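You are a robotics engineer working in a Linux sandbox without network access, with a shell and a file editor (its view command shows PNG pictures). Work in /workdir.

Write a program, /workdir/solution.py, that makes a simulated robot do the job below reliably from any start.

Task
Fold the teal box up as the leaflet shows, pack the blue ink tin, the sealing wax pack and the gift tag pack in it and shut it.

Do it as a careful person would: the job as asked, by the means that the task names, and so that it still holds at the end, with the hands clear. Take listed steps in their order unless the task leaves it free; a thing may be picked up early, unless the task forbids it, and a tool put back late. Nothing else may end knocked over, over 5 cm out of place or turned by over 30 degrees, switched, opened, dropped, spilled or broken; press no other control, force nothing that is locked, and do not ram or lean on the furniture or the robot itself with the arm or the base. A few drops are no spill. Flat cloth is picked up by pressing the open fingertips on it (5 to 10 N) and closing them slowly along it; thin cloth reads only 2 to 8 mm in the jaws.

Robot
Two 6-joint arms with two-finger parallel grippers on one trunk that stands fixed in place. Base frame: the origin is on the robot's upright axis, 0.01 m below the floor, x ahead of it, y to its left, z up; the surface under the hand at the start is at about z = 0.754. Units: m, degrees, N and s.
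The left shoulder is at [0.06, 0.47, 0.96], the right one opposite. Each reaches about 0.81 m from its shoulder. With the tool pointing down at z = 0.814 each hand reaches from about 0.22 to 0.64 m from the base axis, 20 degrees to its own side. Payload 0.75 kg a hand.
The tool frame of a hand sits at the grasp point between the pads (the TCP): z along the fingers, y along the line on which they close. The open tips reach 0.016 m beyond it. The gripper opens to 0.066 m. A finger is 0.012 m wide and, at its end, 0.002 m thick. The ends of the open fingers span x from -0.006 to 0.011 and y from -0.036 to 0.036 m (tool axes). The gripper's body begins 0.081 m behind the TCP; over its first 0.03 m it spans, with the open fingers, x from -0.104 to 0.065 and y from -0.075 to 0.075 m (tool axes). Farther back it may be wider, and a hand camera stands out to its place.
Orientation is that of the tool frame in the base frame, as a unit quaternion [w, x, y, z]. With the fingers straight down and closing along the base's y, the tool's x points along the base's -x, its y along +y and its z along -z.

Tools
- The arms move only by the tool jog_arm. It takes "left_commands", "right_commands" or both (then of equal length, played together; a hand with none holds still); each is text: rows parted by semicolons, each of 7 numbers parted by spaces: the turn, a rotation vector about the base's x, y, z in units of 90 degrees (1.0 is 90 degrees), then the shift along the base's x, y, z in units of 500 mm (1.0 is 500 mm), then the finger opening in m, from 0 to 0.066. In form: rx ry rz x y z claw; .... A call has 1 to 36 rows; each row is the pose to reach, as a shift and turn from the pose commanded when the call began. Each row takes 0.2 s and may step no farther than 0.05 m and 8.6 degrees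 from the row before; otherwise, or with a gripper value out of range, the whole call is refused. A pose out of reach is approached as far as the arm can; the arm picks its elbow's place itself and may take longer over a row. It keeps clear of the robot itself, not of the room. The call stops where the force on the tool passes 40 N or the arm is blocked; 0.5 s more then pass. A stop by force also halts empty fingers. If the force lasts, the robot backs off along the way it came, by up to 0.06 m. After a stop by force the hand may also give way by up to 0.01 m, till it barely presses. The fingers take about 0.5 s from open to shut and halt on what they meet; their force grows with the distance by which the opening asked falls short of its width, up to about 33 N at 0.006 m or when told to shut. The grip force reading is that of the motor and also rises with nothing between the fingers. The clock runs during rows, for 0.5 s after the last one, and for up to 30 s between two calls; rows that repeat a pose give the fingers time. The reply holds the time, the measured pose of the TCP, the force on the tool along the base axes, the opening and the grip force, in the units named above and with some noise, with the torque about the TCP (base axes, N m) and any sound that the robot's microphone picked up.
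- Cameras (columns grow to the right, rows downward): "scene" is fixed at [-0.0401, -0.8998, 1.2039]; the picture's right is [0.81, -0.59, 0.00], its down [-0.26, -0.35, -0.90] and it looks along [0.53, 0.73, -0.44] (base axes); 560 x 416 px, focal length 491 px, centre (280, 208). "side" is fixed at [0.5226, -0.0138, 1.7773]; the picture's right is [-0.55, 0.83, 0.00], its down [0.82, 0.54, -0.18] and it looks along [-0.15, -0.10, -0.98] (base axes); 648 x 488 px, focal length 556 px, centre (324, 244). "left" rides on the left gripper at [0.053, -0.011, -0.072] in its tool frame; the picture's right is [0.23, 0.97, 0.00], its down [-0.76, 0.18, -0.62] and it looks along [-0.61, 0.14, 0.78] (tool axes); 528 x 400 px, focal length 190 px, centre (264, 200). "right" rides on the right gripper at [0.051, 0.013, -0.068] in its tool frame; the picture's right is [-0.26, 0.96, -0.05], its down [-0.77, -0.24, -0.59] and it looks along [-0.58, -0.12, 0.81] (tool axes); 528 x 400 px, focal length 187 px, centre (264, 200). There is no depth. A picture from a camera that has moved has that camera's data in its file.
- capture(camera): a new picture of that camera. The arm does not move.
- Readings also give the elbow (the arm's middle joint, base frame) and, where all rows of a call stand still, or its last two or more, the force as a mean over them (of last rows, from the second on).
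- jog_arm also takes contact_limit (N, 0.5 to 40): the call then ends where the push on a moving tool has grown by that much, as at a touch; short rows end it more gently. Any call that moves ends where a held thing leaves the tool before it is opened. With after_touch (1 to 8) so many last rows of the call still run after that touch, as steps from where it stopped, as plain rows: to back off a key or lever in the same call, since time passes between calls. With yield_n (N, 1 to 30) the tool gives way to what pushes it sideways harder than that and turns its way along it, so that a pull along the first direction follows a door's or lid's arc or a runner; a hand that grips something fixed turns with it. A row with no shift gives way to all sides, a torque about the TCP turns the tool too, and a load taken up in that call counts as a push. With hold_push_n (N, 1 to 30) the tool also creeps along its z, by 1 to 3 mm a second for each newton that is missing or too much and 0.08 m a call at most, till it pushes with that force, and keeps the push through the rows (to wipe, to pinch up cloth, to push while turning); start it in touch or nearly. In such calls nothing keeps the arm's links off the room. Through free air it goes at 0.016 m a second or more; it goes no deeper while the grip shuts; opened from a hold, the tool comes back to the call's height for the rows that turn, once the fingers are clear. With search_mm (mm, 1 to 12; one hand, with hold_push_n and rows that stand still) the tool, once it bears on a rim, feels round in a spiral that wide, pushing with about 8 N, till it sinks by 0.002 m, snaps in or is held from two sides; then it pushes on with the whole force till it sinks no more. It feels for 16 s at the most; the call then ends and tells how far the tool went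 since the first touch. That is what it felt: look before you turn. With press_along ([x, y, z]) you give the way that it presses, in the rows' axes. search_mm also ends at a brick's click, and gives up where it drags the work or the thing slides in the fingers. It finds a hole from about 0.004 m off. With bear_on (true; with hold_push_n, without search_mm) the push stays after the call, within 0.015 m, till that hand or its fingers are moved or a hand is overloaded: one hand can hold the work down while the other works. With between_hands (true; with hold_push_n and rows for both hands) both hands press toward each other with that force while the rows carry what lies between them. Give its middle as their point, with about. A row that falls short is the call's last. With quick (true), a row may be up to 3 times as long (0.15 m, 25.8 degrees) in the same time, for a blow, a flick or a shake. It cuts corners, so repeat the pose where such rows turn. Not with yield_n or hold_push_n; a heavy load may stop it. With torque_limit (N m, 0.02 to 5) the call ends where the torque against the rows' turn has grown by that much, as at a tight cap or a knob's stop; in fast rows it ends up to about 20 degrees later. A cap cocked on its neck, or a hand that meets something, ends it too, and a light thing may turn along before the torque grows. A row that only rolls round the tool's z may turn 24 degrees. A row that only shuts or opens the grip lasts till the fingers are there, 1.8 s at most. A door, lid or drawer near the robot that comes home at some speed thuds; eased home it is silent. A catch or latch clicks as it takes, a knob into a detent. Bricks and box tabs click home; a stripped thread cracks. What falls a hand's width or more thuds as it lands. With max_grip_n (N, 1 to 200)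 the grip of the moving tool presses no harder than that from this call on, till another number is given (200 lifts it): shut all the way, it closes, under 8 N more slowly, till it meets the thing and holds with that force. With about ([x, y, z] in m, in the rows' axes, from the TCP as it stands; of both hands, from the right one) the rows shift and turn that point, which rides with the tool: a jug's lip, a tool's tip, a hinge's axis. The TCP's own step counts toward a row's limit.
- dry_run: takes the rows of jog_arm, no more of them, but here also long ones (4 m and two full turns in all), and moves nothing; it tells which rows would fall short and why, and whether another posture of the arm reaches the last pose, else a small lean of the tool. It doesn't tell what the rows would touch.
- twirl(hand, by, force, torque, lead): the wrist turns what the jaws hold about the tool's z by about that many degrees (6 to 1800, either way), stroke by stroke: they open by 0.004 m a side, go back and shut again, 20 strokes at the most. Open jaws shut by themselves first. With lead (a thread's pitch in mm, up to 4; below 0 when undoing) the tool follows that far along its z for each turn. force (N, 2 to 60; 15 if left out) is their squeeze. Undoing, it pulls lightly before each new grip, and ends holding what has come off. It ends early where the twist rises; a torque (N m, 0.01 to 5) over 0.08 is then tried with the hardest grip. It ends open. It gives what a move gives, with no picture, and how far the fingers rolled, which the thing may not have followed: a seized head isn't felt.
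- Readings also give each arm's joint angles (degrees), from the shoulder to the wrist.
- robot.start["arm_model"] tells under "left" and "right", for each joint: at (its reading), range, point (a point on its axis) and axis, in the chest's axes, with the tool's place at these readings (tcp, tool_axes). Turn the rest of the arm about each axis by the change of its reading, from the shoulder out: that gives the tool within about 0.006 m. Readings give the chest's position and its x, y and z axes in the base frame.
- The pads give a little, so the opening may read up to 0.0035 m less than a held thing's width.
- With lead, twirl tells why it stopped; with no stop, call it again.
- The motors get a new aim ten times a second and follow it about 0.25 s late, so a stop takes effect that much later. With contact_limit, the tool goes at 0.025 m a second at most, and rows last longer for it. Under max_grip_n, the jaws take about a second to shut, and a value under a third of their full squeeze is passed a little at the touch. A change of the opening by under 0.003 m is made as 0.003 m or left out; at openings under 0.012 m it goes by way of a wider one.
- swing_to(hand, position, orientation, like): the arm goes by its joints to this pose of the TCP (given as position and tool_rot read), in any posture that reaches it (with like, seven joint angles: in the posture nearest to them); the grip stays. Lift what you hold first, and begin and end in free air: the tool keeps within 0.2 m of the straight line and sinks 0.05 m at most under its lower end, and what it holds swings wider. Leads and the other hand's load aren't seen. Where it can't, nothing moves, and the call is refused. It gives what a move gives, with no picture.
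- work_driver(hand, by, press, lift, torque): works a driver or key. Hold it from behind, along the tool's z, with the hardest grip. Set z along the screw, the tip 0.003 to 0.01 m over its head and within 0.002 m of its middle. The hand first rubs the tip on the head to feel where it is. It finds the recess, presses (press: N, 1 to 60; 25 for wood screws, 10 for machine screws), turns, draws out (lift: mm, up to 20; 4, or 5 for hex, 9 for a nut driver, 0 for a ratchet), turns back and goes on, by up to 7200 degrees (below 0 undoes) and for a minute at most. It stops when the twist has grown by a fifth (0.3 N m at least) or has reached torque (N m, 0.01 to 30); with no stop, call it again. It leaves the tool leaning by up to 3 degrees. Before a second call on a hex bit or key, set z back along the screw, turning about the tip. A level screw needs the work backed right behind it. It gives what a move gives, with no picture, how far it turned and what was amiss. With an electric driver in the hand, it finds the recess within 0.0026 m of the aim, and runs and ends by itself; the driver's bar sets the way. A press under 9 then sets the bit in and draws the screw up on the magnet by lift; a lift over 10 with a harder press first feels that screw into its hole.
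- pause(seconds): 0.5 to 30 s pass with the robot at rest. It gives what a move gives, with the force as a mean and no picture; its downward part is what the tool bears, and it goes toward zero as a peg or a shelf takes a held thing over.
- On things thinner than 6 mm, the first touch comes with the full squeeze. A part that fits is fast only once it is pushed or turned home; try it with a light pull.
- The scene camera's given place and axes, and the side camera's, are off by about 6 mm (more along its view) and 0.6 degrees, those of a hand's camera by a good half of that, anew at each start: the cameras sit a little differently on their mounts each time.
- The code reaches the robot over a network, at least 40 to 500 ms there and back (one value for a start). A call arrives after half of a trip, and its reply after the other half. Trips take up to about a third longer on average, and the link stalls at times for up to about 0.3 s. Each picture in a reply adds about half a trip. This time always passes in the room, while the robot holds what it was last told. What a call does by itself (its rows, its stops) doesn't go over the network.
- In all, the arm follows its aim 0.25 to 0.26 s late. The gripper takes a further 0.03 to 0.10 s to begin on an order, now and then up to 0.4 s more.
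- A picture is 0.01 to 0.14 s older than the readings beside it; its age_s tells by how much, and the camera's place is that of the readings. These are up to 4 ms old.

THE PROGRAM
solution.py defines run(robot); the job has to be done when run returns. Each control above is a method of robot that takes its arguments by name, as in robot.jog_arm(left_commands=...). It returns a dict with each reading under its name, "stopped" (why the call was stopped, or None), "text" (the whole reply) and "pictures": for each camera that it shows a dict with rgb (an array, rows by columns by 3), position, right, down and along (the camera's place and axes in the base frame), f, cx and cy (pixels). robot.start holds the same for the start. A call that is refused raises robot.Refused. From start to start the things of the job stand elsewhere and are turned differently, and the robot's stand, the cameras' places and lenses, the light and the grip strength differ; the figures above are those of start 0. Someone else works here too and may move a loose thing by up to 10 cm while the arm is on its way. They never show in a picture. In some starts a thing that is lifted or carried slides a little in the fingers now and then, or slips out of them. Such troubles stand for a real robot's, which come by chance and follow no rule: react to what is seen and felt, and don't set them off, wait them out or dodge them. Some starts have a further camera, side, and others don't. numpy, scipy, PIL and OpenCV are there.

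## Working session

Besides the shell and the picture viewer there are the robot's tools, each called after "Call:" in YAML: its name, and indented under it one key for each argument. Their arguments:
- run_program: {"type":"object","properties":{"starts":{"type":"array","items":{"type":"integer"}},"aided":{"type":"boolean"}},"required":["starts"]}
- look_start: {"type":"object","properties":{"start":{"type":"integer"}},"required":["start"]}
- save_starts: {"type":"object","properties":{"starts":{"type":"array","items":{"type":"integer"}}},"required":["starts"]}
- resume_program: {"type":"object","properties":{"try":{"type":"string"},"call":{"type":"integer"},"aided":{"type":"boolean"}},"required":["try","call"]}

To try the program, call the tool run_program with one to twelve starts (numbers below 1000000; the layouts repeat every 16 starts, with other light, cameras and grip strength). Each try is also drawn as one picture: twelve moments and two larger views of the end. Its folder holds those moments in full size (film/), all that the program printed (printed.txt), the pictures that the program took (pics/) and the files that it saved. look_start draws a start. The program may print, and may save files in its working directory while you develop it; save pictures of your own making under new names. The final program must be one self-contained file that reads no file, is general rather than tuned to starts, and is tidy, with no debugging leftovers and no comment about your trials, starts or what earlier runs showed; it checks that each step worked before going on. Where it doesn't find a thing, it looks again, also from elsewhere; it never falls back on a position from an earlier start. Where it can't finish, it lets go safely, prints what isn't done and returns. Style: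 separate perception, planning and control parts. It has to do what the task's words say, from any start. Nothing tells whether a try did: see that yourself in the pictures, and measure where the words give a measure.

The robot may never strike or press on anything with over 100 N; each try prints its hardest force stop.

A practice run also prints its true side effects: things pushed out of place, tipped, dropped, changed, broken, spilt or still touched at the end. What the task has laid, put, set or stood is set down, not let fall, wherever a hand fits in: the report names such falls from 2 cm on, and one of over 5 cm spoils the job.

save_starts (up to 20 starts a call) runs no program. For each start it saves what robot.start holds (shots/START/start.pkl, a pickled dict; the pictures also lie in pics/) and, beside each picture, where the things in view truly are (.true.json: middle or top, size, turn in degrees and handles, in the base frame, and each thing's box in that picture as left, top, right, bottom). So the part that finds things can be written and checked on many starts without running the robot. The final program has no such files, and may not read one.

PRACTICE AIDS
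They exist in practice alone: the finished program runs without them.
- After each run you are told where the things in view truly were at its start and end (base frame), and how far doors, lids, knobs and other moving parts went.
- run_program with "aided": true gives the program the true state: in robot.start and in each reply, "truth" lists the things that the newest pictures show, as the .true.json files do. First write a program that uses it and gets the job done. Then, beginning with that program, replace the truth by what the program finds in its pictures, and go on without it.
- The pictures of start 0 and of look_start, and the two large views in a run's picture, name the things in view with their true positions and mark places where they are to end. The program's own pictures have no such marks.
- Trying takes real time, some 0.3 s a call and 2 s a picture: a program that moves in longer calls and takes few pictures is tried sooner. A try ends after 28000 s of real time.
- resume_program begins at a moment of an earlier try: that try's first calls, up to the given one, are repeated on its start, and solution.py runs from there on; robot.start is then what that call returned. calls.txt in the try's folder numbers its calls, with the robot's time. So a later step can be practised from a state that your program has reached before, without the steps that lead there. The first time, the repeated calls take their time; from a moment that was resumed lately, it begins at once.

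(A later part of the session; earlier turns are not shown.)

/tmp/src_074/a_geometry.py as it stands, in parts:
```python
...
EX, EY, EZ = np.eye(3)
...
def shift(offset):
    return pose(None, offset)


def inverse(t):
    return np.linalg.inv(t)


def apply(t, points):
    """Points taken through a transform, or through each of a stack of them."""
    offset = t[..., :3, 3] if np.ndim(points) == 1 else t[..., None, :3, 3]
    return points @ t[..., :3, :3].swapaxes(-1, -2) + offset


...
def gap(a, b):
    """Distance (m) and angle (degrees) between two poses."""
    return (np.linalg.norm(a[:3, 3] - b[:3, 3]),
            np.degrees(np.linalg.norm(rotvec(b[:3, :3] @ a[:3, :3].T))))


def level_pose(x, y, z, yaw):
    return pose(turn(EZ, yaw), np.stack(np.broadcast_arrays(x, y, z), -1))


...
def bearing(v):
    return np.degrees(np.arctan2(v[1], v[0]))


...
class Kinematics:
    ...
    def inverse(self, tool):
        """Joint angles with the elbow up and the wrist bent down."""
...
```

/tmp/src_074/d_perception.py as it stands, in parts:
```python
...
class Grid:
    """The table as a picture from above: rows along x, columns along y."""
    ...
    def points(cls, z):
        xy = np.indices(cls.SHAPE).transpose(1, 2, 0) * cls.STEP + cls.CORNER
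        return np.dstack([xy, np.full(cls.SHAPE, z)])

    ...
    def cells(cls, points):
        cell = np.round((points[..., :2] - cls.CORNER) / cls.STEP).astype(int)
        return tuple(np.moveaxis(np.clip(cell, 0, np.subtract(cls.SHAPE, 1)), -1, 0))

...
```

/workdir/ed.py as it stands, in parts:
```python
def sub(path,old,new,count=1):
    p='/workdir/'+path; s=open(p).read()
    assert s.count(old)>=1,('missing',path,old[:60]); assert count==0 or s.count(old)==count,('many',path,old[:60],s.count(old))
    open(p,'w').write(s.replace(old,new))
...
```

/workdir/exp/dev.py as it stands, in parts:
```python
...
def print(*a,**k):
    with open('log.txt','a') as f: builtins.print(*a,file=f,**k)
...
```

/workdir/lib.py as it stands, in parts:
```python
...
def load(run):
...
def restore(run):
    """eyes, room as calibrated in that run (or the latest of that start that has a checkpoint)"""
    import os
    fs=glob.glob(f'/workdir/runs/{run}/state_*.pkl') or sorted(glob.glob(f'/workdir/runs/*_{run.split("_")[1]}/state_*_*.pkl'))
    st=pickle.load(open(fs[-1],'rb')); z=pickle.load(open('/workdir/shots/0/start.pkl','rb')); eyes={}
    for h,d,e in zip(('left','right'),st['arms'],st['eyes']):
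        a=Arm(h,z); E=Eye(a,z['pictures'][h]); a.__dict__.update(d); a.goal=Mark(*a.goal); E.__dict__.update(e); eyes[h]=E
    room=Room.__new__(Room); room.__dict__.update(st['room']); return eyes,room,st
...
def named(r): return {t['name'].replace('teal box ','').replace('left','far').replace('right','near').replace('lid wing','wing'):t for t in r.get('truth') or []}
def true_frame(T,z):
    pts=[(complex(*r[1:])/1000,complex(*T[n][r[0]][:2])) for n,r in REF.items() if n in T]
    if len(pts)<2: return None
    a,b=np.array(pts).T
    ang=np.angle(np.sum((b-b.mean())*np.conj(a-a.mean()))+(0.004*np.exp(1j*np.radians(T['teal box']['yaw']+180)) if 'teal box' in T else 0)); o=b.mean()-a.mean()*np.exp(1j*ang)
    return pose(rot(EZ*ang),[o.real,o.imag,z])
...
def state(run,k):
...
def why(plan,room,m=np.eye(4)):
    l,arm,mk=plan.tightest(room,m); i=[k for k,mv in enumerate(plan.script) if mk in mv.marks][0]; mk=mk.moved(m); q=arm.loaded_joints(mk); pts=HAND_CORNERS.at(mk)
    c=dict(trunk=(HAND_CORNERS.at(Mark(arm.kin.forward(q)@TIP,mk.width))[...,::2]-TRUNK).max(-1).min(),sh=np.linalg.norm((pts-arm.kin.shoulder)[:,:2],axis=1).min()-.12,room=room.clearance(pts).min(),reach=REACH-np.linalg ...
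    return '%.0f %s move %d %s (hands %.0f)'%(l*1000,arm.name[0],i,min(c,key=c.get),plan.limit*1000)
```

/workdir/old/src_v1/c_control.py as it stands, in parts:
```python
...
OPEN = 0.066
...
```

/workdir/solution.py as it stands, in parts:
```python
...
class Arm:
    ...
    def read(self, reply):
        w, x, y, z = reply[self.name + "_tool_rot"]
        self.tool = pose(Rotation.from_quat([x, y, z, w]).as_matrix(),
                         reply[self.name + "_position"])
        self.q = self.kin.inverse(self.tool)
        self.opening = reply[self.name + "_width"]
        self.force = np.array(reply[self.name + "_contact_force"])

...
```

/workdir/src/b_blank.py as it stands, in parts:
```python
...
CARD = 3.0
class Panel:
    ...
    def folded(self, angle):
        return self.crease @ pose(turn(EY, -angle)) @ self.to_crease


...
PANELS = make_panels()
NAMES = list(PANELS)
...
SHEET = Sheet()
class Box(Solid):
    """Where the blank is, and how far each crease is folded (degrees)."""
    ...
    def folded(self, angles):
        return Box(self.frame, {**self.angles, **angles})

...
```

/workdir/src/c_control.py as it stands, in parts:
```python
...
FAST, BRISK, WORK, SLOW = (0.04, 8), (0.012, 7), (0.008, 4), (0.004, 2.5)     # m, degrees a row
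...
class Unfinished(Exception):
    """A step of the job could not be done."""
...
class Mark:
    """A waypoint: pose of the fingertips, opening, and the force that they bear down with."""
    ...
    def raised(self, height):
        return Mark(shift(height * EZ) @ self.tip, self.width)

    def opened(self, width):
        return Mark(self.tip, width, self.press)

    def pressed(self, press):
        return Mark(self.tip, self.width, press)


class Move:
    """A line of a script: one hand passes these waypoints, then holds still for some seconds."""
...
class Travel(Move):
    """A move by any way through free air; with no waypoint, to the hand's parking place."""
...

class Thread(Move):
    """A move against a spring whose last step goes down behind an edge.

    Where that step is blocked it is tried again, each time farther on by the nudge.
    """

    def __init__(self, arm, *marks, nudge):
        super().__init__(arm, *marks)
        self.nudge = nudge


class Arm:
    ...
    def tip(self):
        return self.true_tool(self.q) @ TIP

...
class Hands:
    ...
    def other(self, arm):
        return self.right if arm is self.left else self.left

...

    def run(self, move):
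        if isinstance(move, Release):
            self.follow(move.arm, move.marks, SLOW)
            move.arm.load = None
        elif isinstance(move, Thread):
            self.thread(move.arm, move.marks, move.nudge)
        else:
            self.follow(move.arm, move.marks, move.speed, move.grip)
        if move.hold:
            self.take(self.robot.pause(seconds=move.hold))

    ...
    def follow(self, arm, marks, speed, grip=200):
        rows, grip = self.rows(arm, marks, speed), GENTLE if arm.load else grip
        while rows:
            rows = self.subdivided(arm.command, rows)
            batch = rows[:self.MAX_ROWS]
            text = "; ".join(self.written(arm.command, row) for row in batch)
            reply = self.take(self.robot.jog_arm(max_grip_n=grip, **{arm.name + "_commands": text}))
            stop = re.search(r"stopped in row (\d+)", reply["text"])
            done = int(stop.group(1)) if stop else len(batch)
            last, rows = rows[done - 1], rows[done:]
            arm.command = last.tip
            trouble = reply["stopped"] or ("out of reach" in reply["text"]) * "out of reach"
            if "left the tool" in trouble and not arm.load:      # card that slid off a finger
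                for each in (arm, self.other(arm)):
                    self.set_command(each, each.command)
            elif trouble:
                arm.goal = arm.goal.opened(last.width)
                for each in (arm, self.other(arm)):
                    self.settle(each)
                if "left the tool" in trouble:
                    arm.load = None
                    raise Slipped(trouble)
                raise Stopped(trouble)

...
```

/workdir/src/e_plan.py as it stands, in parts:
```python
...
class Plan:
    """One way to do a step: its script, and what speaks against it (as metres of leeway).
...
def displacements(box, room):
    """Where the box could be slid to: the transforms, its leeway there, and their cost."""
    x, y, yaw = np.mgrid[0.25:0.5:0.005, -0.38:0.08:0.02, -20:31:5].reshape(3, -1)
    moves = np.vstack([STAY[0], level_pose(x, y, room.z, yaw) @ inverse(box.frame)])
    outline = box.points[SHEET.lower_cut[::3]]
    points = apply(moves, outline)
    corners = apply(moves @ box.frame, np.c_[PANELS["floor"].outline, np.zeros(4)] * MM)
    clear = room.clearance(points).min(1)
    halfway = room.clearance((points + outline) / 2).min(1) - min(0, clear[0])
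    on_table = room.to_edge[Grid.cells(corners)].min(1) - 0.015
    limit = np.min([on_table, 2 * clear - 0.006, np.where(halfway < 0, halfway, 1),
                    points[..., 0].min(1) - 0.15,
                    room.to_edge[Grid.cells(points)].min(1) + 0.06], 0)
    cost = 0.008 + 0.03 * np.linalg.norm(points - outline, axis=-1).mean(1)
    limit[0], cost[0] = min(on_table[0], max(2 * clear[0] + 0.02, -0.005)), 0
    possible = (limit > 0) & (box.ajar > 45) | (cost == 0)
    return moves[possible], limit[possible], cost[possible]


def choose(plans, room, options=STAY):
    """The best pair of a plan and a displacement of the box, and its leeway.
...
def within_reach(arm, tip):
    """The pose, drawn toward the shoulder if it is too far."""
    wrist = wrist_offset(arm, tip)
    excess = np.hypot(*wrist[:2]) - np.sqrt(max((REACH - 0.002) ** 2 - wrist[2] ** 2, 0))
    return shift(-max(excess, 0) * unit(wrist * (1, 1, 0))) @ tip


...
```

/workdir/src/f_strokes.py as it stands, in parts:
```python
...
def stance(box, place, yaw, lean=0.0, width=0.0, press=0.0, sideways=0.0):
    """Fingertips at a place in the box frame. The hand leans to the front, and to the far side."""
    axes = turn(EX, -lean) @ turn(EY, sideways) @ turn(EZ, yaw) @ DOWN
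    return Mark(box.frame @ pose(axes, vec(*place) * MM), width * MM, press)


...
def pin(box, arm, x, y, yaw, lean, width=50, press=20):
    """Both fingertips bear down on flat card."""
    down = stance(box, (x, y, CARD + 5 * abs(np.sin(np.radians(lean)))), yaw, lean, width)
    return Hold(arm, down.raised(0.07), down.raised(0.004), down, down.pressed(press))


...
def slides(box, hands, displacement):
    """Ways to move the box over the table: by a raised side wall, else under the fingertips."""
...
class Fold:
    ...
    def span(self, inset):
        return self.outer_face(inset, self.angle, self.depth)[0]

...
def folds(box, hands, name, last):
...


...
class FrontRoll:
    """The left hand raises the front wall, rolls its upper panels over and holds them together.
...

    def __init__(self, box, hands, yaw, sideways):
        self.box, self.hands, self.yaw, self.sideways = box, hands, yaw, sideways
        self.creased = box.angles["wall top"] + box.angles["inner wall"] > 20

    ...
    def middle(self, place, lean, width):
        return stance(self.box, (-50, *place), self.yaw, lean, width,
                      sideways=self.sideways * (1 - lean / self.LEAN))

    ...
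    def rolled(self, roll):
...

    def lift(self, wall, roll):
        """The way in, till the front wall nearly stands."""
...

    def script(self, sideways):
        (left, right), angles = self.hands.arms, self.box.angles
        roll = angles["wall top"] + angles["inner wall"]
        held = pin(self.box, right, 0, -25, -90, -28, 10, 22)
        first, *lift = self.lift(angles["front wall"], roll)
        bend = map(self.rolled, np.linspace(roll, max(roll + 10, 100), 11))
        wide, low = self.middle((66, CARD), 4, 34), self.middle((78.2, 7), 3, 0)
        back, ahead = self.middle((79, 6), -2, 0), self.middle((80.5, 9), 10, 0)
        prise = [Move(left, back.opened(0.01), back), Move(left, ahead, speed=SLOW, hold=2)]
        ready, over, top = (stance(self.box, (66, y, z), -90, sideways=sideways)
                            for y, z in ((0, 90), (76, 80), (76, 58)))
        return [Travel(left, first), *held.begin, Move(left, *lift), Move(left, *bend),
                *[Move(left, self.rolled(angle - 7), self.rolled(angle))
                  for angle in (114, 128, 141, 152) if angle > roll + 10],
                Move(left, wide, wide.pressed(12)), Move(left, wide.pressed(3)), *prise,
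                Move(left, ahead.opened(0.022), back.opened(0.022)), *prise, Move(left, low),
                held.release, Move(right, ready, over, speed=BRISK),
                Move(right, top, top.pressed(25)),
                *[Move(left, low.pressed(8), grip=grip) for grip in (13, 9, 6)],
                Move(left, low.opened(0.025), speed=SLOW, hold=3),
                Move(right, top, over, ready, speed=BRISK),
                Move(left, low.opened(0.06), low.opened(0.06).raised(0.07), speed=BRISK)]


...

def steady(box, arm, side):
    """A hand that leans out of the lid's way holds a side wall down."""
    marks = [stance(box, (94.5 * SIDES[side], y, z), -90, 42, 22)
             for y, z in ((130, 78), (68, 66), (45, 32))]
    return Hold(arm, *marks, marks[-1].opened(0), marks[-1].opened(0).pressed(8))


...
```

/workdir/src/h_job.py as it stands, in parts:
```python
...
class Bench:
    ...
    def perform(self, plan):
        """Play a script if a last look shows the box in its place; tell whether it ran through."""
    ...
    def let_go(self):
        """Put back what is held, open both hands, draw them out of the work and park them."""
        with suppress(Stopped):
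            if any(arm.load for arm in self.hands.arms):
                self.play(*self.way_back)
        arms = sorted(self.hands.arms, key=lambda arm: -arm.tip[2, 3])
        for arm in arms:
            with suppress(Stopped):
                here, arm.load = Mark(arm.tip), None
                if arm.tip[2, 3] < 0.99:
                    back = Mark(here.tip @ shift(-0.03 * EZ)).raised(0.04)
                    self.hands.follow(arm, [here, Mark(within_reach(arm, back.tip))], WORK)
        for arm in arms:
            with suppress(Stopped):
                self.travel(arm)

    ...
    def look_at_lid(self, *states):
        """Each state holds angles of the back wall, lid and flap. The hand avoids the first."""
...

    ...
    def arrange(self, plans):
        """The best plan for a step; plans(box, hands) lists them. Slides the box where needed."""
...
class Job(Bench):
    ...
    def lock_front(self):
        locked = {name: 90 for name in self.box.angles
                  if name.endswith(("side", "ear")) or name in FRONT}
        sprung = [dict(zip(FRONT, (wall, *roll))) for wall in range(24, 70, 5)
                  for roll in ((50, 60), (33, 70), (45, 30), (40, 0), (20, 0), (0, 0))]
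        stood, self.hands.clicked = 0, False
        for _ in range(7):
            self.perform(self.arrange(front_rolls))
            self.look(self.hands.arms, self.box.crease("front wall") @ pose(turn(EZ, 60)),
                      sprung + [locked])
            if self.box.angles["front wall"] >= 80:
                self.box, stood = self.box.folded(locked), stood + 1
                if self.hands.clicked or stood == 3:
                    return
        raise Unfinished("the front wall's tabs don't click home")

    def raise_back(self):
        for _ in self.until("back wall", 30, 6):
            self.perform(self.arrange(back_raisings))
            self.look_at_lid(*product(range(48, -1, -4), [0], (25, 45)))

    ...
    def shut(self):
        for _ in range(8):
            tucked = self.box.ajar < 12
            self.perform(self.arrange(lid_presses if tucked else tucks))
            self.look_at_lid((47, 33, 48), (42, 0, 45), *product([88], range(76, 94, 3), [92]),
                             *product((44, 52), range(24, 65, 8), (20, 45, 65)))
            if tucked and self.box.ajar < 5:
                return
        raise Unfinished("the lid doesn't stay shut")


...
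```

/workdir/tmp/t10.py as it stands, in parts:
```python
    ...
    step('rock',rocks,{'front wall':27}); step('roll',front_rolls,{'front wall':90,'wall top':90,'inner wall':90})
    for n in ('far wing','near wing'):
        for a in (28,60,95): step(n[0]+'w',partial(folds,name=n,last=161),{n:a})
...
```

```bash
cd /workdir; cat locks.py | head -30; python3 locks.py 073 074 | cut -c1-260; W=125 ./seg 074 21 lock | head -36; cat tmp/lk.py
```

```text
"""FW/WT/IW along the end of each lock attempt"""
import sys,glob,re
for d in sorted(sum([glob.glob(f'runs/{p}*') for p in sys.argv[1:]],[])):
    t=open(d+'/log.txt').read()
    for s in t.split('== ')[1:]:
        if not s.startswith('lock'): continue
        A=dict(FW=0,WT=0,IW=0)
        for part in s.split('glimpse')[1:]:
            o=[]; k=0
            for l in part.split('\n')[1:]:
                if 'click' in l: o.append('C'*l.count('click'))
                elif '! ' in l: o.append('!')
                elif ' | ' in l:
                    k+=1; old=dict(A); A.update({a:int(b) for a,b in re.findall(r' (FW|WT|IW)=(-?\d+)',l)})
                    if k>=8 and old!=A: o.append('%d:%d/%d/%d'%(k,*A.values()))
            if k>4: print(d[5:].replace('start',''),' '.join(o))
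073_13 8:88/97/57 10:90/71/109 11:90/69/109 12:89/75/92 13:90/70/110 14:90/70/109 15:90/73/108 16:90/75/105 CC 19:90/87/94 20:90/90/90 22:90/90/88
073_14 8:89/97/58 10:89/70/110 11:89/70/109 12:89/76/103 13:90/76/103 15:90/79/103 CC 16:90/80/100 19:90/89/92 20:90/91/89 22:90/91/87
073_15 8:88/97/57 10:90/70/110 11:90/70/109 12:90/76/103 13:90/77/103 14:90/76/103 15:90/79/102 CC 16:90/80/100 19:90/91/90 20:90/92/88 22:90/92/86
073_2 8:89/97/58 10:89/72/101 11:89/70/108 12:89/76/103 13:90/76/103 15:90/80/101 CC 19:90/90/91 22:90/90/89
073_4 8:89/97/56 10:90/70/110 12:90/76/103 15:90/78/103 16:90/80/100 CC 19:90/89/91 20:90/92/89 22:90/92/87
073_6 8:89/97/58 10:90/70/110 12:90/75/93 13:90/70/110 14:90/68/110 15:90/74/106 16:90/76/104 CC 19:90/90/91 21:90/91/90 22:90/91/88
073_9 8:88/97/58 10:90/71/110 12:90/76/103 15:90/78/103 16:90/80/101 CC 19:90/85/96 20:90/90/90 22:90/92/87
074_19 8:88/96/58 10:90/70/110 ! !
074_19 9:90/76/104 10:90/74/104 11:90/77/104 12:90/78/102 CC 14:90/80/100 16:90/83/97 17:90/85/95 18:90/91/88
074_21 ! 8:88/56/98 10:90/61/118 11:90/59/118 12:90/52/113 13:90/59/121 14:90/59/119 15:90/60/119 18:90/61/118 19:90/64/116 20:90/65/114 21:90/67/113 22:90/70/108 23:89/58/102 24:52/39/70
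074_21 ! 8:88/52/100 9:90/60/120 11:89/57/108 12:90/60/120 15:90/62/118 18:90/69/111 19:90/71/109 20:90/73/107 CC 21:90/85/94
074_23 ! 8:89/97/59 9:89/97/55 10:90/70/110 12:90/76/103 15:90/78/103 16:90/79/101 CC 19:90/90/90 20:90/92/89 22:90/95/84
074_24 ! ! 8:90/98/55 9:90/96/57 10:90/69/109 11:90/69/110 12:90/72/97 13:90/70/110 15:90/74/106 16:90/76/104 18:90/78/103 CC 19:90/82/99 20:90/83/97 21:90/84/96 22:90/90/89
074_26 8:88/70/83 10:90/70/111 11:90/67/111 12:90/62/104 13:90/66/114 14:90/64/114 15:90/65/114 18:90/67/113 CC 19:90/83/97 20:90/86/94 22:90/88/91
074_27 9:87/74/81 10:90/70/110 11:90/66/110 12:90/64/102 13:90/68/112 14:90/65/112 15:90/67/112 16:90/68/112 CC 19:90/82/99 20:90/84/97 21:90/85/96 22:90/86/93
074_29 ! 8:88/97/56 9:88/96/55 10:89/72/100 11:89/71/108 12:89/76/102 13:89/78/102 14:89/78/101 CC 15:89/80/101 18:89/80/100 19:89/91/90 20:89/92/88 22:89/92/86
074_31 ! 8:89/97/58 9:89/97/55 10:89/71/103 11:89/71/109 12:89/76/103 15:89/78/103 CC 16:89/80/100 19:89/90/91 20:89/92/88 21:89/94/87 22:89/94/84
== lock the front wall: [l7 10 -> 350 -160 -5] [r17 25] 371 glimpse 0.77 moved -1 0 0 err 1 3 0.5
 373 NS=90 NFE=83 NBE=91 FW=24 WT=1 FFE=83 FBE=89 FS=84 | box -3 -3 0 | r e 1 1 0 w2 g0 F 2 1 3
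 375 | box -45 -77 -15 | r e 0 0 0 w2 g0 F 4 5 -3
 377 NS=86 | box -46 -77 -15 | r e -1 -1 0 w30 g0 F -2 0 -4
 383 met 0.70 moved -2 -1 0 err 2 3 0.4
 [l7 10] 385 glimpse 0.67 moved 0 2 0 err 2 5 0.3
 388 | box -2 -3 -1 | r e 0 -1 -1 w10 g0 F -1 -3 26
 390 IW=5 WT=6 NFE=86 FW=66 NS=84 FS=83 FFE=85 | box -1 -3 -1 | l e 1 2 -2 w66 g0 F 5 -5 -4
 392 NFE=98 WT=59 IW=33 FW=91 FS=84 FFE=98 | box -1 -3 -1 | l e 6 0 4 w58 g0 F -2 7 8
 ! 393 stopped in row 4 (left hand): the held thing left the tool
 396 NFE=95 WT=57 IW=54 FFE=95 | box -1 -3 -1 | l e 6 0 2 w51 g0 F 0 3 5
 398 NFE=91 WT=59 IW=66 FW=88 NS=86 FS=86 FFE=91 | box -1 -3 -1 | l e 5 0 4 w43 g0 F -2 7 5
 400 NFE=89 IW=81 FFE=89 | box -1 -3 -1 | l e 5 0 4 w35 g0 F -1 8 5
 402 IW=95 WT=58 FS=87 | box -1 -3 -1 | l e 4 0 3 w28 g0 F -3 9 6
 404 IW=98 WT=56 | box -1 -3 -1 | l e 2 0 0 w32 g0 F 3 -5 16
 406 | box -1 -3 -1 | l e 2 0 0 w32 g0 F -1 5 3
 408 FW=90 IW=118 WT=61 NS=88 FS=88 | box -1 -3 -1 | l e 4 -1 1 w8 g0 F -1 7 -1
 411 WT=59 | box -4 0 -1 | l e 1 -1 -2 w12 g0 F 8 -18 -8
 413 IW=113 WT=52 | box -4 0 -1 | l e 1 -3 4 w22 g0 F -3 10 4
 415 IW=121 WT=59 | box -4 -1 -1 | l e 1 1 3 w8 g0 F -7 18 8
 418 IW=119 | box -4 -1 -1 | l e 1 -1 0 w11 g0 F 5 -15 -4
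 420 WT=60 | box -4 -1 -1 | l e 1 2 2 w8 g0 F -8 18 9
 422 BW=-1 | box -1 -3 -1 tilt 1 | r e -2 0 1 w10 g0 F -1 0 -5
 424 | box -1 -3 -1 tilt 2 | r e 0 0 0 w0 g0 F -9 -9 -0
 426 IW=118 WT=61 | box -1 -3 -1 tilt 2 | r e -1 0 0 w0 g0 F 5 3 30
 428 IW=116 WT=64 | box -1 -4 0 tilt 2 | l e 2 -1 2 w8 g0 F 1 3 13
 430 IW=114 WT=65 | box -1 -3 -1 tilt 2 | l e 2 -1 1 w8 g0 F 0 5 12
 432 IW=113 WT=67 | box -1 -3 -1 tilt 2 | l e 2 -1 1 w8 g0 F 1 5 12
 435 IW=108 WT=70 | box -1 -3 -1 | l e 1 -1 2 w25 g0 F 0 0 -3
 437 IW=102 FW=89 WT=58 BW=0 | box -2 1 -1 | r e 0 0 -1 w0 g0 F 8 7 -2
 439 IW=70 NFE=84 WT=39 FS=85 FW=52 FFE=84 NS=86 | box -2 -9 0 | l e 0 -1 -1 w60 g0 F -1 0 -4
 444 met 0.89 moved 0 -5 0 err 2 3 0.5 FW 53/52 WT 49/39 IW 60/70
 [l7 10] 447 glimpse 0.85 moved 0 0 0 err 2 3 0.6 WT 49/39 IW 60/70
 450 | box -2 -3 0 | r e -1 -3 -1 w10 g0 F -1 0 25
 452 NFE=91 FW=90 NS=84 FFE=92 | box -2 -3 0 | l e 4 3 -1 w50 g0 F -5 14 2
 454 NFE=89 IW=95 FW=88 WT=43 FFE=89 | box -2 -3 0 | l e -1 4 -13 w47 g0 F 4 -8 0
from lib import *
J=state('074_start28',7); P=list(front_rolls(J.box,J.hands)); R=J.room
print(J.hands.left.kin.low,J.hands.left.kin.high,J.hands.left.calibration[:6],J.hands.right.calibration[:6])
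class Sub:
    def __init__(s,p,arm): s.script=[m if m.arm is arm else Move(arm) for m in p.script]; s.limit=p.limit
    tightest=Plan.tightest
for x,y in ((.425,-.16),(.42,-.1),(.41,-.04),(.40,.02),(.45,-.1)):
  for yaw in (-15,0,15,30):
    m=level_pose(x,y,R.z,yaw)@inverse(J.box.frame)
    print(x,y,yaw,[why(Sub(P[i],a),R,m).split(' (')[0].replace(' move ','') for i,a in [(i,J.hands.left) for i in (0,6,9,15)]+[(i,J.hands.right) for i in (0,1,2)]])
m=level_pose(.425,-.16,R.z,0)@inverse(J.box.frame); l,a,mk=P[6].tightest(R,m); print(a.loaded_joints(mk.moved(m)))
```

```bash
cd /workdir && grep -h 'out of reach' runs/0[67]*/log.txt | sed 's/  */ /g' | tail -12; grep -l 'out of reach' runs/07*/log.txt; ./py - <<'E'
from lib import *
for n,name,kw,r,note in load('074_start19'):
    if 'out of reach' in r.get('text',''): print(n,name,[l for l in r['text'].split('\n') if 'reach' in l],r['left_joint angles'],r['right_joint angles'],r['stopped'])
E
W=120 ./seg 074 19 lock | sed -n '14,32p'
```

```text
 ! 106 right hand out of reach, : row 13 (row 13: the arm would meet the robot's body
 ! 104 left hand out of reach, : row 12 (row 12: the arm would meet the robot's body
 ! 381 left hand out of reach, : row 1 (row 1: the arm can't take that pose from this posture
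 ! 575 left hand out of reach, : row 4 (row 4: the arm would meet the robot's body
 ! 105 right hand out of reach, : row 5 (row 5: the arm would meet the robot's body
 ! 117 right hand out of reach, : row 5 (row 5: the arm would meet the robot's body
 ! 129 right hand out of reach, : row 6 (row 6: the arm would meet the robot's body
 ! 143 left hand out of reach, : row 11 (row 11: the arm would meet the robot's body
 ! 724 left hand out of reach, : row 4 (row 4: the arm can't take that pose from this posture
 ! 332 left hand out of reach, : row 1 (row 1: the arm can't take that pose from this posture
 ! 96 left hand out of reach, : row 13 (row 13: the arm would meet the robot's body
runs/072_start5/log.txt
runs/073_start13/log.txt
runs/073_start15/log.txt
runs/074_start19/log.txt
runs/074_start21/log.txt
332 jog_arm ["left hand out of reach, approached as far as the arm can: row 1 (row 1: the arm can't take that pose from this posture; short by 0.0 m and 3.0 degrees)"] [72.5, 55.5, 0.0, 62.0, -23.3, 49.3, 83.8] [32.4, 29.0, 0.0, 122.5, 60.7, 26.9, 69.7] None
 324 WT=96 NS=90 FS=90 | box 1 -1 0 | l e 2 0 0 w32 g0 F 3 -3 17
 326 | box 1 -1 0 | l e 1 -1 2 w33 g0 F -3 11 1
 328 FW=90 IW=110 WT=70 NS=88 FS=88 | box 1 -1 0 | l e 3 -2 3 w8 g0 F 0 9 3
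 331 | box -1 2 -1 | l e 0 -1 0 w12 g0 F 6 -19 -7
 ! 332 left hand out of reach, : row 1 (row 1: the arm can't take that pose from this posture
 ! 333 stopped (left hand): the held thing left the tool
 343 met 0.73 moved -9 5 -4 err 0 1 0.1 FW 92/90 WT 90/75 IW 90/104 FBE 90/60 NBE 90/74
 [l15 15 -> 400 -160 -15] [r8 25] 345 glimpse 0.82 moved 0 -1 1 err 0 0 0.6 WT 90/75 IW 90/104 FBE 90/60 NBE 90/74
 347 FBE=60 IW=104 WT=76 NBE=74 | box 1 -1 0 | r e 2 -3 -2 w2 g0 F -1 0 1
 349 | box 59 3 -11 tilt 1 | r e 0 -1 0 w2 g0 F -6 -6 3
 351 | box 59 3 -11 | r e 1 -1 0 w30 g0 F 0 1 -4
 356 met 0.74 moved -1 -1 0 err -1 -2 0.1 WT 90/76 IW 90/103 FBE 90/60 NBE 90/74
 [l15 16] 358 glimpse 0.53 moved -1 0 0 err -1 -2 0.0 WT 90/76 IW 90/103 FBE 90/60 NBE 90/74
 361 | box 1 2 0 | r e 0 0 0 w10 g0 F 1 -3 26
 363 | box 1 2 0 | l e 1 2 0 w19 g0 F -7 11 4
 365 WT=77 | box -1 3 0 | l e 1 -3 -2 w9 g0 F 13 -16 -2
 367 IW=102 | box -1 3 0 | l e 5 4 0 w34 g0 F 3 1 17
 369 | box -1 3 0 | l e 5 4 1 w34 g0 F -5 9 2
 371 IW=104 | box -3 5 2 | l e 3 2 0 w8 g0 F 12 -12 0
```

```bash
cd /workdir && cat leaf.py; W=110 ./seg 074 27 'wings' | grep -v '!' | tail -22; ./py leaf.py 074_start27,560,604 | tail -30
```

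```text
"""room map with the true leaflet and hand tracks: leaf.py RUN a b"""
from lib import *
ims=[]
for spec in sys.argv[1:]:
    run,a,b=spec.split(','); a,b=int(a),int(b); eyes,room,st=restore(run)
    im=np.dstack([room.free*120+(room.to_tall<0)*100,room.free*120+(room.to_tray<0)*100,room.free*120+(room.to_edge<0)*60]).astype('u1'); k=4
    im=cv2.resize(im,None,fx=k,fy=k,interpolation=cv2.INTER_NEAREST); px=lambda p:tuple(np.int32(((np.array(p[:2])-Grid.CORNER)/Grid.STEP+.5)*k)[::-1].tolist()); T={}
    for n,name,kw,r,note in load(run):
        if n<=a: T.update(named(r))
    t=T['box leaflet']; print({k:v for k,v in t.items() if k not in('name','box')})
    F=level_pose(*t['centre'],t['yaw']); s=np.array(t['size'])/2
    cv2.polylines(im,[np.array([px(apply(F,s*(i,j,0))) for i,j in((1,1),(1,-1),(-1,-1),(-1,1))])],True,(255,255,0),1)
    cy=px(t['centre'])[0]; ims.append(im[200:700,max(cy-300,0):max(cy-300,0)+600])
sheet(ims,2)
 536 met 0.77 moved -11 0 -1 err -4 -1 0.8 fwing 42/39
 [r8 11] 538 glimpse 0.87 moved 0 0 0 err -4 -2 0.9
 545 met 0.78 moved 0 0 0 err -4 -1 0.5 fwing 62/60
 [r6 23 -> 405 -140 -20] [r9 25] 547 glimpse 0.74 moved 1 2 0 err -3 1 0.1
 554 met 0.64 moved 0 2 0 err -1 0 -0.1
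 [r6 23] 556 glimpse 0.89 moved -3 -1 1 err -4 -1 0.6
 564 met 0.82 moved -4 -1 0 err -4 0 0.2 fwing 94/94
 [r7 23 -> 340 -360 15] [r9 13] 566 glimpse 0.71 moved 2 0 0 err -2 0 -0.2
 573 met 0.69 moved 1 3 0 err -2 2 0.5
 [r7 24] 575 glimpse 0.71 moved 2 -2 -1 err 0 0 -0.2
 584 met 0.81 moved 10 -1 0 err -1 2 -0.2 nwing 11/15
 [r7 25] 586 glimpse 0.68 moved 2 -1 0 err 0 0 -0.5
 595 met 0.84 moved 7 -1 1 err -2 1 0.2 nwing 25/26
 [r7 17] 597 glimpse 0.82 moved 1 -1 0 err -1 1 -0.0
 604 met 0.85 moved 14 -1 1 err -1 1 0.1 nwing 33/34
 [r7 25 -> 335 -360 15] [r8 21] 606 glimpse 0.81 moved -1 0 0 err -2 2 0.6
 613 met 0.71 moved 2 -1 0 err 0 2 -0.3
 [r7 25] 615 glimpse 0.81 moved 0 -1 0 err -1 1 -0.2
 622 met 0.82 moved -2 -1 0 err -2 2 0.1 nwing 56/55
 [r7 25] 624 glimpse 0.78 moved 0 0 0 err -2 1 0.2
 632 met 0.78 moved 5 -1 1 err -2 2 0.0 nwing 88/88
MARK call 633 t 1461.1
{'centre': [0.599, -0.367, 0.872], 'size': [0.42, 0.193, 0.265], 'yaw': -94.0, 'tilt': 0, 'foot_top_z': [0.739, 1.004]}
```

```bash
cd /workdir && cat > lf2.py <<'E'
"""who is nearest to the true leaflet's foot line when it moves: lf2.py PREFIX"""
from lib import *
for d in sorted(glob.glob(f'runs/{sys.argv[1]}*')):
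    run=d[5:]; last=first=None; ang={}; B=None
    try: eyes,room,st=restore(run)
    except Exception: continue
    for n,name,kw,r,note in load(run):
        T=named(r); ang.update({k:t['now'] for k,t in T.items() if k in PANELS}); F=true_frame(T,room.z); B=B if F is None else F
        if name=='track': E=note[4]
        if 'box leaflet' not in T: continue
        t=T['box leaflet']; L=level_pose(*t['centre'][:2],room.z,t['yaw']); first=L if first is None else first
        if last is not None and gap(L,last[1])[0]>.0025:
            box=Box(B,ang); P=apply(inverse(L),box.points); ok=np.abs(P[:,0])<.21; k=np.where(ok,P[:,1],-9).argmax()
            s='%s %d-%d moved %.0f (total %.0f) card gap %.0f (%s z%.0f at x%.0f) map says %.0f'%(run,last[0],n,gap(L,last[1])[0]*1000,gap(L,first)[0]*1000,(-t['size'][1]/2-P[k,1])*1000,NAMES[SHEET.panel[k]],P[k,2]*1000,P[k,0]*1000,room.to_tall[Grid.cells(box.points[k])]*1000)
            foot=apply(first,np.array([(x,-t['size'][1]/2,0) for x in (-.2,-.1,0,.1,.2)]))
            print(s,'| foot in map',(room.to_tall[Grid.cells(foot)]*1000).round())
        last=n,L
E
./py lf2.py 074; ./py lf2.py 073
```

```text
074_start21 155-163 moved 7 (total 8) card gap -4 (far back ear z49 at x207) map says -2 | foot in map [ 6. -2.  2.  2.  6.]
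074_start21 164-172 moved 16 (total 24) card gap -4 (far front ear z43 at x-51) map says -22 | foot in map [ 6. -2.  2.  2.  6.]
074_start27 149-150 moved 3 (total 7) card gap 25 (far wing z0 at x114) map says 18 | foot in map [10. 10. -2. -2. -2.]
074_start27 183-231 moved 15 (total 23) card gap 19 (far wing z0 at x71) map says 2 | foot in map [10. 10. -2. -2. -2.]
074_start27 397-452 moved 4 (total 27) card gap 29 (far side z54 at x-210) map says 6 | foot in map [10. 10. -2. -2. -2.]
074_start27 564-572 moved 3 (total 30) card gap 2 (far wing z2 at x208) map says -6 | foot in map [10. 10. -2. -2. -2.]
074_start27 573-583 moved 7 (total 35) card gap -0 (far wing z2 at x205) map says -19 | foot in map [10. 10. -2. -2. -2.]
074_start27 584-594 moved 5 (total 40) card gap 2 (far wing z2 at x208) map says -21 | foot in map [10. 10. -2. -2. -2.]
074_start27 595-603 moved 17 (total 55) card gap 15 (far wing z2 at x207) map says -33 | foot in map [10. 10. -2. -2. -2.]
074_start29 125-126 moved 10 (total 10) card gap 4 (far side z54 at x205) map says -11 | foot in map [6. 2. 2. 2. 2.]
074_start29 129-192 moved 25 (total 34) card gap 31 (far side z54 at x207) map says -24 | foot in map [6. 2. 2. 2. 2.]
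074_start30 77-98 moved 22 (total 22) card gap 31 (far side z0 at x-63) map says 12 | foot in map [6. 6. 6. 6. 2.]
074_start31 150-159 moved 4 (total 4) card gap 3 (far wing z0 at x155) map says 6 | foot in map [-2.  2.  2.  6. 14.]
074_start31 461-462 moved 13 (total 18) card gap 2 (far wing z-4 at x95) map says -12 | foot in map [-2.  2.  2.  6. 14.]
073_start13 175-176 moved 10 (total 10) card gap 5 (far side z54 at x208) map says -7 | foot in map [7. 2. 2. 2. 2.]
073_start13 179-254 moved 16 (total 25) card gap -3 (far side z54 at x210) map says -29 | foot in map [7. 2. 2. 2. 2.]
073_start13 478-541 moved 3 (total 27) card gap 3 (far wing z2 at x205) map says -32 | foot in map [7. 2. 2. 2. 2.]
073_start14 51-101 moved 14 (total 14) card gap 35 (far side z0 at x-46) map says 30 | foot in map [ 7. 10. 10. 10.  6.]
073_start15 473-474 moved 4 (total 8) card gap 1 (far side z51 at x-100) map says -2 | foot in map [-2. -2.  2.  2. 10.]
073_start15 574-575 moved 3 (total 16) card gap 27 (lid z-2 at x166) map says 14 | foot in map [-2. -2.  2.  2. 10.]
073_start6 110-111 moved 14 (total 14) card gap 1 (far side z54 at x204) map says -2 | foot in map [-2. -6. -2. -2.  6.]
073_start6 114-187 moved 12 (total 26) card gap 25 (far side z54 at x204) map says 4 | foot in map [-2. -6. -2. -2.  6.]
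073_start9 499-503 moved 11 (total 11) card gap 11 (far wing z2 at x154) map says -6 | foot in map [2. 2. 2. 6. 6.]
073_start9 522-526 moved 3 (total 14) card gap 0 (far wing z2 at x147) map says -22 | foot in map [2. 2. 2. 6. 6.]
```

```bash
cd /workdir && ./py - <<'E'
from ed import *
C='src/c_control.py'; F='src/f_strokes.py'; H='src/h_job.py'; G='src/g_packing.py'; P='src/e_plan.py'
sub(P,"box.points[SHEET.lower_cut[::3]]","box.points[:len(box.points) // 2:4]")
sub(P,"max(2 * clear[0] + 0.02, -0.005)","max(2 * clear[0] + 0.008, -0.005)")
# encore
sub(C,'''class Thread(Move):''','''class Encore(Move):
    """A move that is left out once the tabs have clicked."""


class Thread(Move):''')
sub(C,'''    def run(self, move):
        if isinstance(move, Release):''','''    def run(self, move):
        if isinstance(move, Encore) and self.clicked:
            return
        if isinstance(move, Release):''')
span(C,'''            trouble = reply["stopped"] or''','''                for each in (arm, self.other(arm)):
                    self.set_command''','''            trouble = reply["stopped"] or ("out of reach" in reply["text"]) * "out of reach"
            short = max(map(float, re.findall(r"short by ([\\d.]+) m", reply["text"])), default=1)
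            card_slid_off = "left the tool" in trouble and not arm.load
            if card_slid_off or (short < 0.005 and not reply["stopped"]):
''')
span(F,'    def script(self, sideways):','def steady','''    def script(self, *top_lean):
        (left, right), angles = self.hands.arms, self.box.angles
        roll = angles["wall top"] + angles["inner wall"]
        held = pin(self.box, right, 0, -25, -90, -28, 10, 22)
        first, *lift = self.lift(angles["front wall"], roll)
        bend = map(self.rolled, np.linspace(roll, max(roll + 10, 100), 11))
        wide, low = self.middle((66, CARD), 4, 34), self.middle((78.2, 7), 3, 0)
        back, ahead = self.middle((79, 6), -2, 0), self.middle((80.5, 9), 10, 0)
        prise = [Move(left, back.opened(0.01), back), Move(left, ahead, speed=SLOW, hold=2)]
        work_in = [Encore(left, low.opened(0.013), ahead.opened(0.013), ahead, ahead),
                   Encore(left, back, speed=SLOW, hold=1),
                   *[Encore(left, low.pressed(8), grip=grip, hold=2) for grip in (9, 5)]]
        ready, over, top = (stance(self.box, (66, y, z), -90, top_lean[0], sideways=top_lean[1])
                            for y, z in ((0, 90), (76, 80), (76, 58)))
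        return [Travel(left, first), *held.begin, Move(left, *lift), Move(left, *bend),
                *[Move(left, self.rolled(angle - 7), self.rolled(angle))
                  for angle in (114, 128, 141, 152) if angle > roll + 10],
                Move(left, wide, wide.pressed(12)), Move(left, wide.pressed(3)), *prise,
                Move(left, ahead.opened(0.022), back.opened(0.022)), *prise, Move(left, low),
                held.release, Move(right, ready, over, speed=BRISK),
                Move(right, top, top.pressed(25)), Encore(right, top.pressed(29)),
                *[Move(left, low.pressed(8), grip=grip) for grip in (13, 9, 6)], *work_in * 2,
                Move(left, low.opened(0.025), speed=SLOW, hold=3),
                Move(right, top, over, ready, speed=BRISK),
                Move(left, low.opened(0.06), low.opened(0.06).raised(0.07), speed=BRISK)]


def front_rolls(box, hands):
    for yaw, left, back, right in product((0, 180), (0, -12, -24), (0, -22), (8, 22, 30)):
        yield Plan(FrontRoll(box, hands, yaw, left).script(back, right),
                   2e-4 * (right - left) - 5e-4 * back)


''')
sub(F,"def script(self, *top_lean):","def script(self, top_lean, top_sideways):")
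sub(F,"top_lean[0], sideways=top_lean[1]","top_lean, sideways=top_sideways")
sub(H,'''                here, arm.load = Mark(arm.tip), None
                if arm.tip[2, 3] < 0.99:
                    back = Mark(here.tip @ shift(-0.03 * EZ)).raised(0.04)
                    self.hands.follow(arm, [here, Mark(within_reach(arm, back.tip))], WORK)
''','''                here, arm.load = Mark(arm.tip, min(arm.opening + 0.012, OPEN)), None
                if arm.tip[2, 3] < 0.99:
                    back = within_reach(arm, here.raised(0.04).tip @ shift(-0.03 * EZ))
                    self.hands.follow(arm, [here, Mark(back, here.width)], WORK)
''')
sub(H,'''                if self.hands.clicked or stood == 3:
                    return
''','''                if self.hands.clicked or stood == 3:
                    return
''')
sub(H,'''        stood, self.hands.clicked = 0, False
        for _ in range(7):
            self.perform(self.arrange(front_rolls))
''','''        stood = 0
        for _ in range(7):
            plan, self.hands.clicked = self.arrange(front_rolls), stood and self.hands.clicked
            self.perform(plan)
''')
sub(H,"self.look_at_lid(*product(range(48, -1, -4), [0], (25, 45)))",'''self.look_at_lid(*product(range(48, -1, -4), [0], (25, 45)),
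                             *product((0, 12), (16, 32, 48), [35]))''')
span(H,'''        for _ in range(8):
            tucked''','''

def run(''','''        for attempt in range(8):
            self.perform(self.arrange(lid_presses if self.box.ajar < 12 else tucks))
            self.look_at_lid((47, 33, 48), (42, 0, 45), *product([88], range(76, 94, 3), [90]),
                             *product((44, 52), range(24, 65, 8), (20, 45, 65)))
            if self.box.ajar < 2 + attempt / 2:
                return
        raise Unfinished("the lid doesn't stay shut")
''')
E
cat tmp/all.py; grep -ho '[FN][BF]E -\?[0-9]*/[0-9]*' runs/07[34]*/log.txt | awk -F'[ /]' '$3>70{d=$2-$3; if(d>8||d<-8) print}' | sort | uniq -c | sort -rn | head -20 | tr '\n' ' '
```

```text
from lib import *
import time
S={5:partial(ear_twists,name='near front ear'),6:rocks,7:front_rolls,8:partial(folds,name='far wing',last=161),9:partial(folds,name='lid flap',last=98),10:back_raisings}
for s in (15,2,4,6,9,13,14):
    o=''
    for k,f in S.items():
        J=state('073_start%d'%s,k); t=time.time(); P=list(f(J.box,J.hands)); p,m,l=choose(P,J.room,displacements(J.box,J.room)); o+=' | %d: %d L%.0f'%(k,P.index(p),l*1000)
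        if not np.allclose(m,np.eye(4)): Q=list(slides(J.box,J.hands,m)); q,_,l=choose(Q,J.room); o+=' s%d:%.0f'%(Q.index(q),l*1000)
        o+=' %.0fs'%(time.time()-t)
    print(s,o)
     36 NBE 90/74      24 NBE 90/76      14 NBE 90/75 
```

```bash
cd /workdir && cat > tmp/all.py <<'E'
from lib import *
import time
def nw(box,hands): return folds(box,hands,'near wing',161)
S=[(5,partial(ear_twists,name='near front ear')),(6,rocks),(7,front_rolls),(8,partial(folds,name='far wing',last=161)),(8,nw),(9,partial(folds,name='lid flap',last=98)),(10,back_raisings),(14,tucks)]
for s in sys.argv[1:]:
    o=''
    for k,f in S:
        try: J=state(s.replace('_','_start'),k)
        except Exception: continue
        if f is nw: J.box=J.box.folded({'far wing':94})
        if k==9: J.box=J.box.folded({'lid flap':0})
        t=time.time(); P=list(f(J.box,J.hands)); p,m,l=choose(P,J.room,displacements(J.box,J.room)); o+=' |%d: %d L%.0f'%(k,P.index(p),l*1000)
        if not np.allclose(m,np.eye(4)): Q=list(slides(J.box,J.hands,m)); q,_,l=choose(Q,J.room); o+=' s%d:%.0f'%(Q.index(q),l*1000)
        if time.time()-t>4: o+=' %.0fs'%(time.time()-t)
    print(s,o)
E
./py tmp/all.py 074_28 074_27 074_26 074_23 074_29 074_21 073_14 073_4 073_6 073_2
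```

```text
074_28  |5: 8 L25 s17:25 |6: 24 L25 s17:25 |7: 9 L-6 s17:25 6s
074_27  |5: 20 L0 |6: 24 L21 s24:25 |7: 14 L9 s16:25 |8: 6 L6 |8: 6 L10 s13:25 |9: 6 L25 s8:25 |10: 0 L25 s8:25 |14: 0 L8 s12:25
074_26  |5: 20 L0 s17:25 |6: 24 L21 s24:25 |7: 14 L16 s16:25 |8: 6 L18 s13:25 |8: 6 L25 s13:25 |9: 6 L18 |10: 2 L25 s9:25 |14: 0 L8 s12:25
074_23  |5: 21 L17 s17:25 |6: 25 L14 |7: 17 L22 s17:25 |8: 6 L10 |8: 6 L25 s13:25 |9: 6 L25 |10: 2 L25 s9:25 |14: 0 L7
074_29  |5: 8 L25 s17:25 |6: 24 L25 |7: 16 L12 |8: 7 L25 s13:25 |8: 6 L25 s13:25 |9: 6 L25 s10:25 |10: 0 L25 s14:25 |14: 0 L7 s12:25
074_21  |5: 8 L25 s28:25 |6: 24 L25 |7: 17 L25 s17:25 5s |8: 6 L25 s13:25 |8: 6 L25 s13:25 |9: 6 L13 |10: 0 L25 s9:25 |14: 0 L8 s9:25
073_14  |5: 8 L25 s16:25 |6: 24 L22 |7: 14 L17 s16:25 |8: 8 L10 |8: 6 L25 s12:25 |9: 6 L25 s9:25 |10: 0 L25 s9:25
073_4  |5: 0 L20 s17:25 |6: 24 L25 |7: 16 L12 4s |8: 6 L25 s13:25 |8: 6 L25 s13:25 |9: 6 L25 |10: 0 L25 s9:25 |14: 0 L8 s9:25
073_6  |5: 8 L25 s17:25 |6: 24 L25 s17:25 |7: 14 L17 s17:25 |8: 8 L9 |8: 6 L25 s13:25 |9: 6 L25 s9:25 |10: 0 L25 s9:25 |14: 0 L7 s9:25
073_2  |5: 8 L14 s16:25 |6: 24 L24 s16:25 |7: 17 L18 |8: 6 L25 s12:25 |8: 6 L25 s13:25 |9: 6 L25 s9:25 |10: 0 L25 s9:25 |14: 0 L8 s9:25
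```

```bash
cd /workdir && cat > tmp/lk.py <<'E'
from lib import *
J=state('074_start28',7); P=list(front_rolls(J.box,J.hands)); R=J.room
class Sub:
    def __init__(s,p,arm): s.script=[m if m.arm is arm else Move(arm) for m in p.script]; s.limit=p.limit
    tightest=Plan.tightest
D=displacements(J.box,R); p,m,l=choose(P,R,D); F=m@J.box.frame; print(F[:2,3],bearing(F[:2,0]),[why(Sub(p,a),R,m) for a in J.hands.arms],[round(p.limit*1000) for p in P[:18]])
Fs=D[0]@J.box.frame
for y in np.arange(-.3,.07,.04): k=np.abs(Fs[:,1,3]-y)<.001; print('%.2f'%y,(Fs[k,0,3].min().round(3),Fs[k,0,3].max().round(3)) if k.any() else '',end=' ')
print()
for x,y in ((.425,-.16),(.42,-.1),(.41,-.04),(.40,.02)):
  for yaw in (-15,0,15):
    m=level_pose(x,y,R.z,yaw)@inverse(J.box.frame)
    print(x,y,yaw,*[why(Sub(P[i],a),R,m).split(' (')[0].replace(' move ','') +' |' for i,a in [(i,J.hands.left) for i in (0,12,18,30)]+[(i,J.hands.right) for i in (0,3,4)]])
E
./py tmp/lk.py | sed 's/np.float64//g'
```

```text
[ 0.43 -0.12] 1.1453835621445625e-16 ['10 l move 11 reach (hands -6)', '17 r move 18 reach (hands -6)'] [-10, -12, -7, -10, -10, -9, -10, -7, -2, -6, -8, 5, -12, 1, 17, -8, 12, 25]
-0.30 ((0.435), (0.495)) -0.26 ((0.435), (0.495)) -0.22 ((0.425), (0.495)) -0.18 ((0.42), (0.495)) -0.14 ((0.415), (0.495)) -0.10 ((0.41), (0.495)) -0.06 ((0.4), (0.495)) -0.02 ((0.395), (0.495)) 0.02 ((0.395), (0.495)) 0.06 ((0.385), (0.495)) 
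0.425 -0.16 -15 -48 l11 reach | 6 l9 joint | -66 l3 joint | -66 l3 joint | -1 r18 reach | 28 r2 wrist | 23 r18 reach |
0.425 -0.16 0 -46 l11 reach | -27 l11 joint | -64 l3 joint | -64 l3 joint | -10 r20 joint | 44 r18 reach | -11 r20 joint |
0.425 -0.16 15 -50 l11 reach | -50 l9 joint | -62 l3 joint | -62 l3 joint | -5 r20 joint | 31 r18 reach | -45 r20 joint |
0.42 -0.1 -15 5 l11 reach | 51 l12 wrist | -107 l3 joint | -107 l3 joint | -35 r20 joint | 26 r2 wrist | -19 r20 joint |
0.42 -0.1 0 8 l11 reach | 25 l3 wrist | -119 l3 joint | -119 l3 joint | -42 r18 reach | 13 r18 reach | -46 r20 joint |
0.42 -0.1 15 5 l11 reach | -7 l3 wrist | -167 l3 joint | -167 l3 joint | -42 r18 reach | -10 r20 joint | -49 r18 reach |
0.41 -0.04 -15 42 l3 room | 33 l12 wrist | -145 l3 joint | -145 l3 joint | -69 r18 reach | -3 r20 joint | -47 r20 joint |
0.41 -0.04 0 36 l4 wrist | 22 l5 wrist | -166 l3 joint | -166 l3 joint | -78 r18 reach | -42 r20 joint | -59 r18 reach |
0.41 -0.04 15 8 l4 wrist | -0 l4 wrist | -228 l3 joint | -251 l3 joint | -81 r18 reach | -42 r20 joint | -81 r18 reach |
0.4 0.02 -15 24 l3 room | 17 l12 wrist | -177 l3 joint | -180 l3 joint | -106 r18 reach | -43 r20 joint | -62 r18 reach |
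0.4 0.02 0 35 l4 wrist | 12 l5 wrist | -202 l3 joint | -210 l3 joint | -118 r18 reach | -55 r18 reach | -93 r18 reach |
0.4 0.02 15 9 l4 wrist | -6 l4 wrist | -263 l3 joint | -298 l3 joint | -123 r18 reach | -73 r18 reach | -117 r18 reach |
```

```bash
cd /workdir && ./py - <<'E'
from ed import *
F='src/f_strokes.py'
sub(F,'''    for yaw, left, back, right in product((0, 180), (0, -12, -24), (0, -22), (8, 22, 30)):
        yield Plan(FrontRoll(box, hands, yaw, left).script(back, right),
                   2e-4 * (right - left) - 5e-4 * back)''','''    for left, back, right in product((0, -12, -24), (0, -18, -30), (8, 15, 22, 30)):
        yield Plan(FrontRoll(box, hands, left).script(back, right),
                   2e-4 * (right - left) - 7e-4 * back)''')
sub(F,'''    def __init__(self, box, hands, yaw, sideways):
        self.box, self.hands, self.yaw, self.sideways = box, hands, yaw, sideways''','''    def __init__(self, box, hands, sideways):
        self.box, self.hands, self.sideways = box, hands, sideways''')
sub(F,"(-50, *place), self.yaw, lean","(-50, *place), 0, lean")
E
cat > tmp/lk2.py <<'E'
from lib import *
for s in sys.argv[1:]:
    J=state(s.replace('_','_start'),7); P=list(front_rolls(J.box,J.hands)); p,m,l=choose(P,J.room,displacements(J.box,J.room)); print(s,list(product((0,-12,-24),(0,-18,-30),(8,15,22,30)))[P.index(p)],why(p,J.room,m))
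E
./py tmp/lk2.py 074_28 074_27 074_26 074_23 074_29 074_21 073_14 073_4 073_6 073_2
```

```text
074_28 (-24, -30, 15) 9 l move 9 joint (hands 6)
074_27 (-24, 0, 30) 9 l move 9 joint (hands 17)
074_26 (-24, 0, 30) 16 l move 3 room (hands 17)
074_23 (-24, -18, 30) 17 r move 18 reach (hands 25)
074_29 (-24, 0, 30) 20 l move 9 joint (hands 17)
074_21 (-24, -18, 30) 24 l move 9 joint (hands 25)
073_14 (-24, 0, 30) 19 r move 18 reach (hands 17)
073_4 (-24, -18, 22) 11 r move 18 reach (hands 10)
073_6 (-24, 0, 30) 19 l move 9 joint (hands 17)
073_2 (-24, -18, 30) 18 l move 11 trunk (hands 25)
```

```bash
cd /workdir && ./mk a && python3 -c "import ast;ast.parse(open('solution.py').read())"
```

```text
(no output)
```

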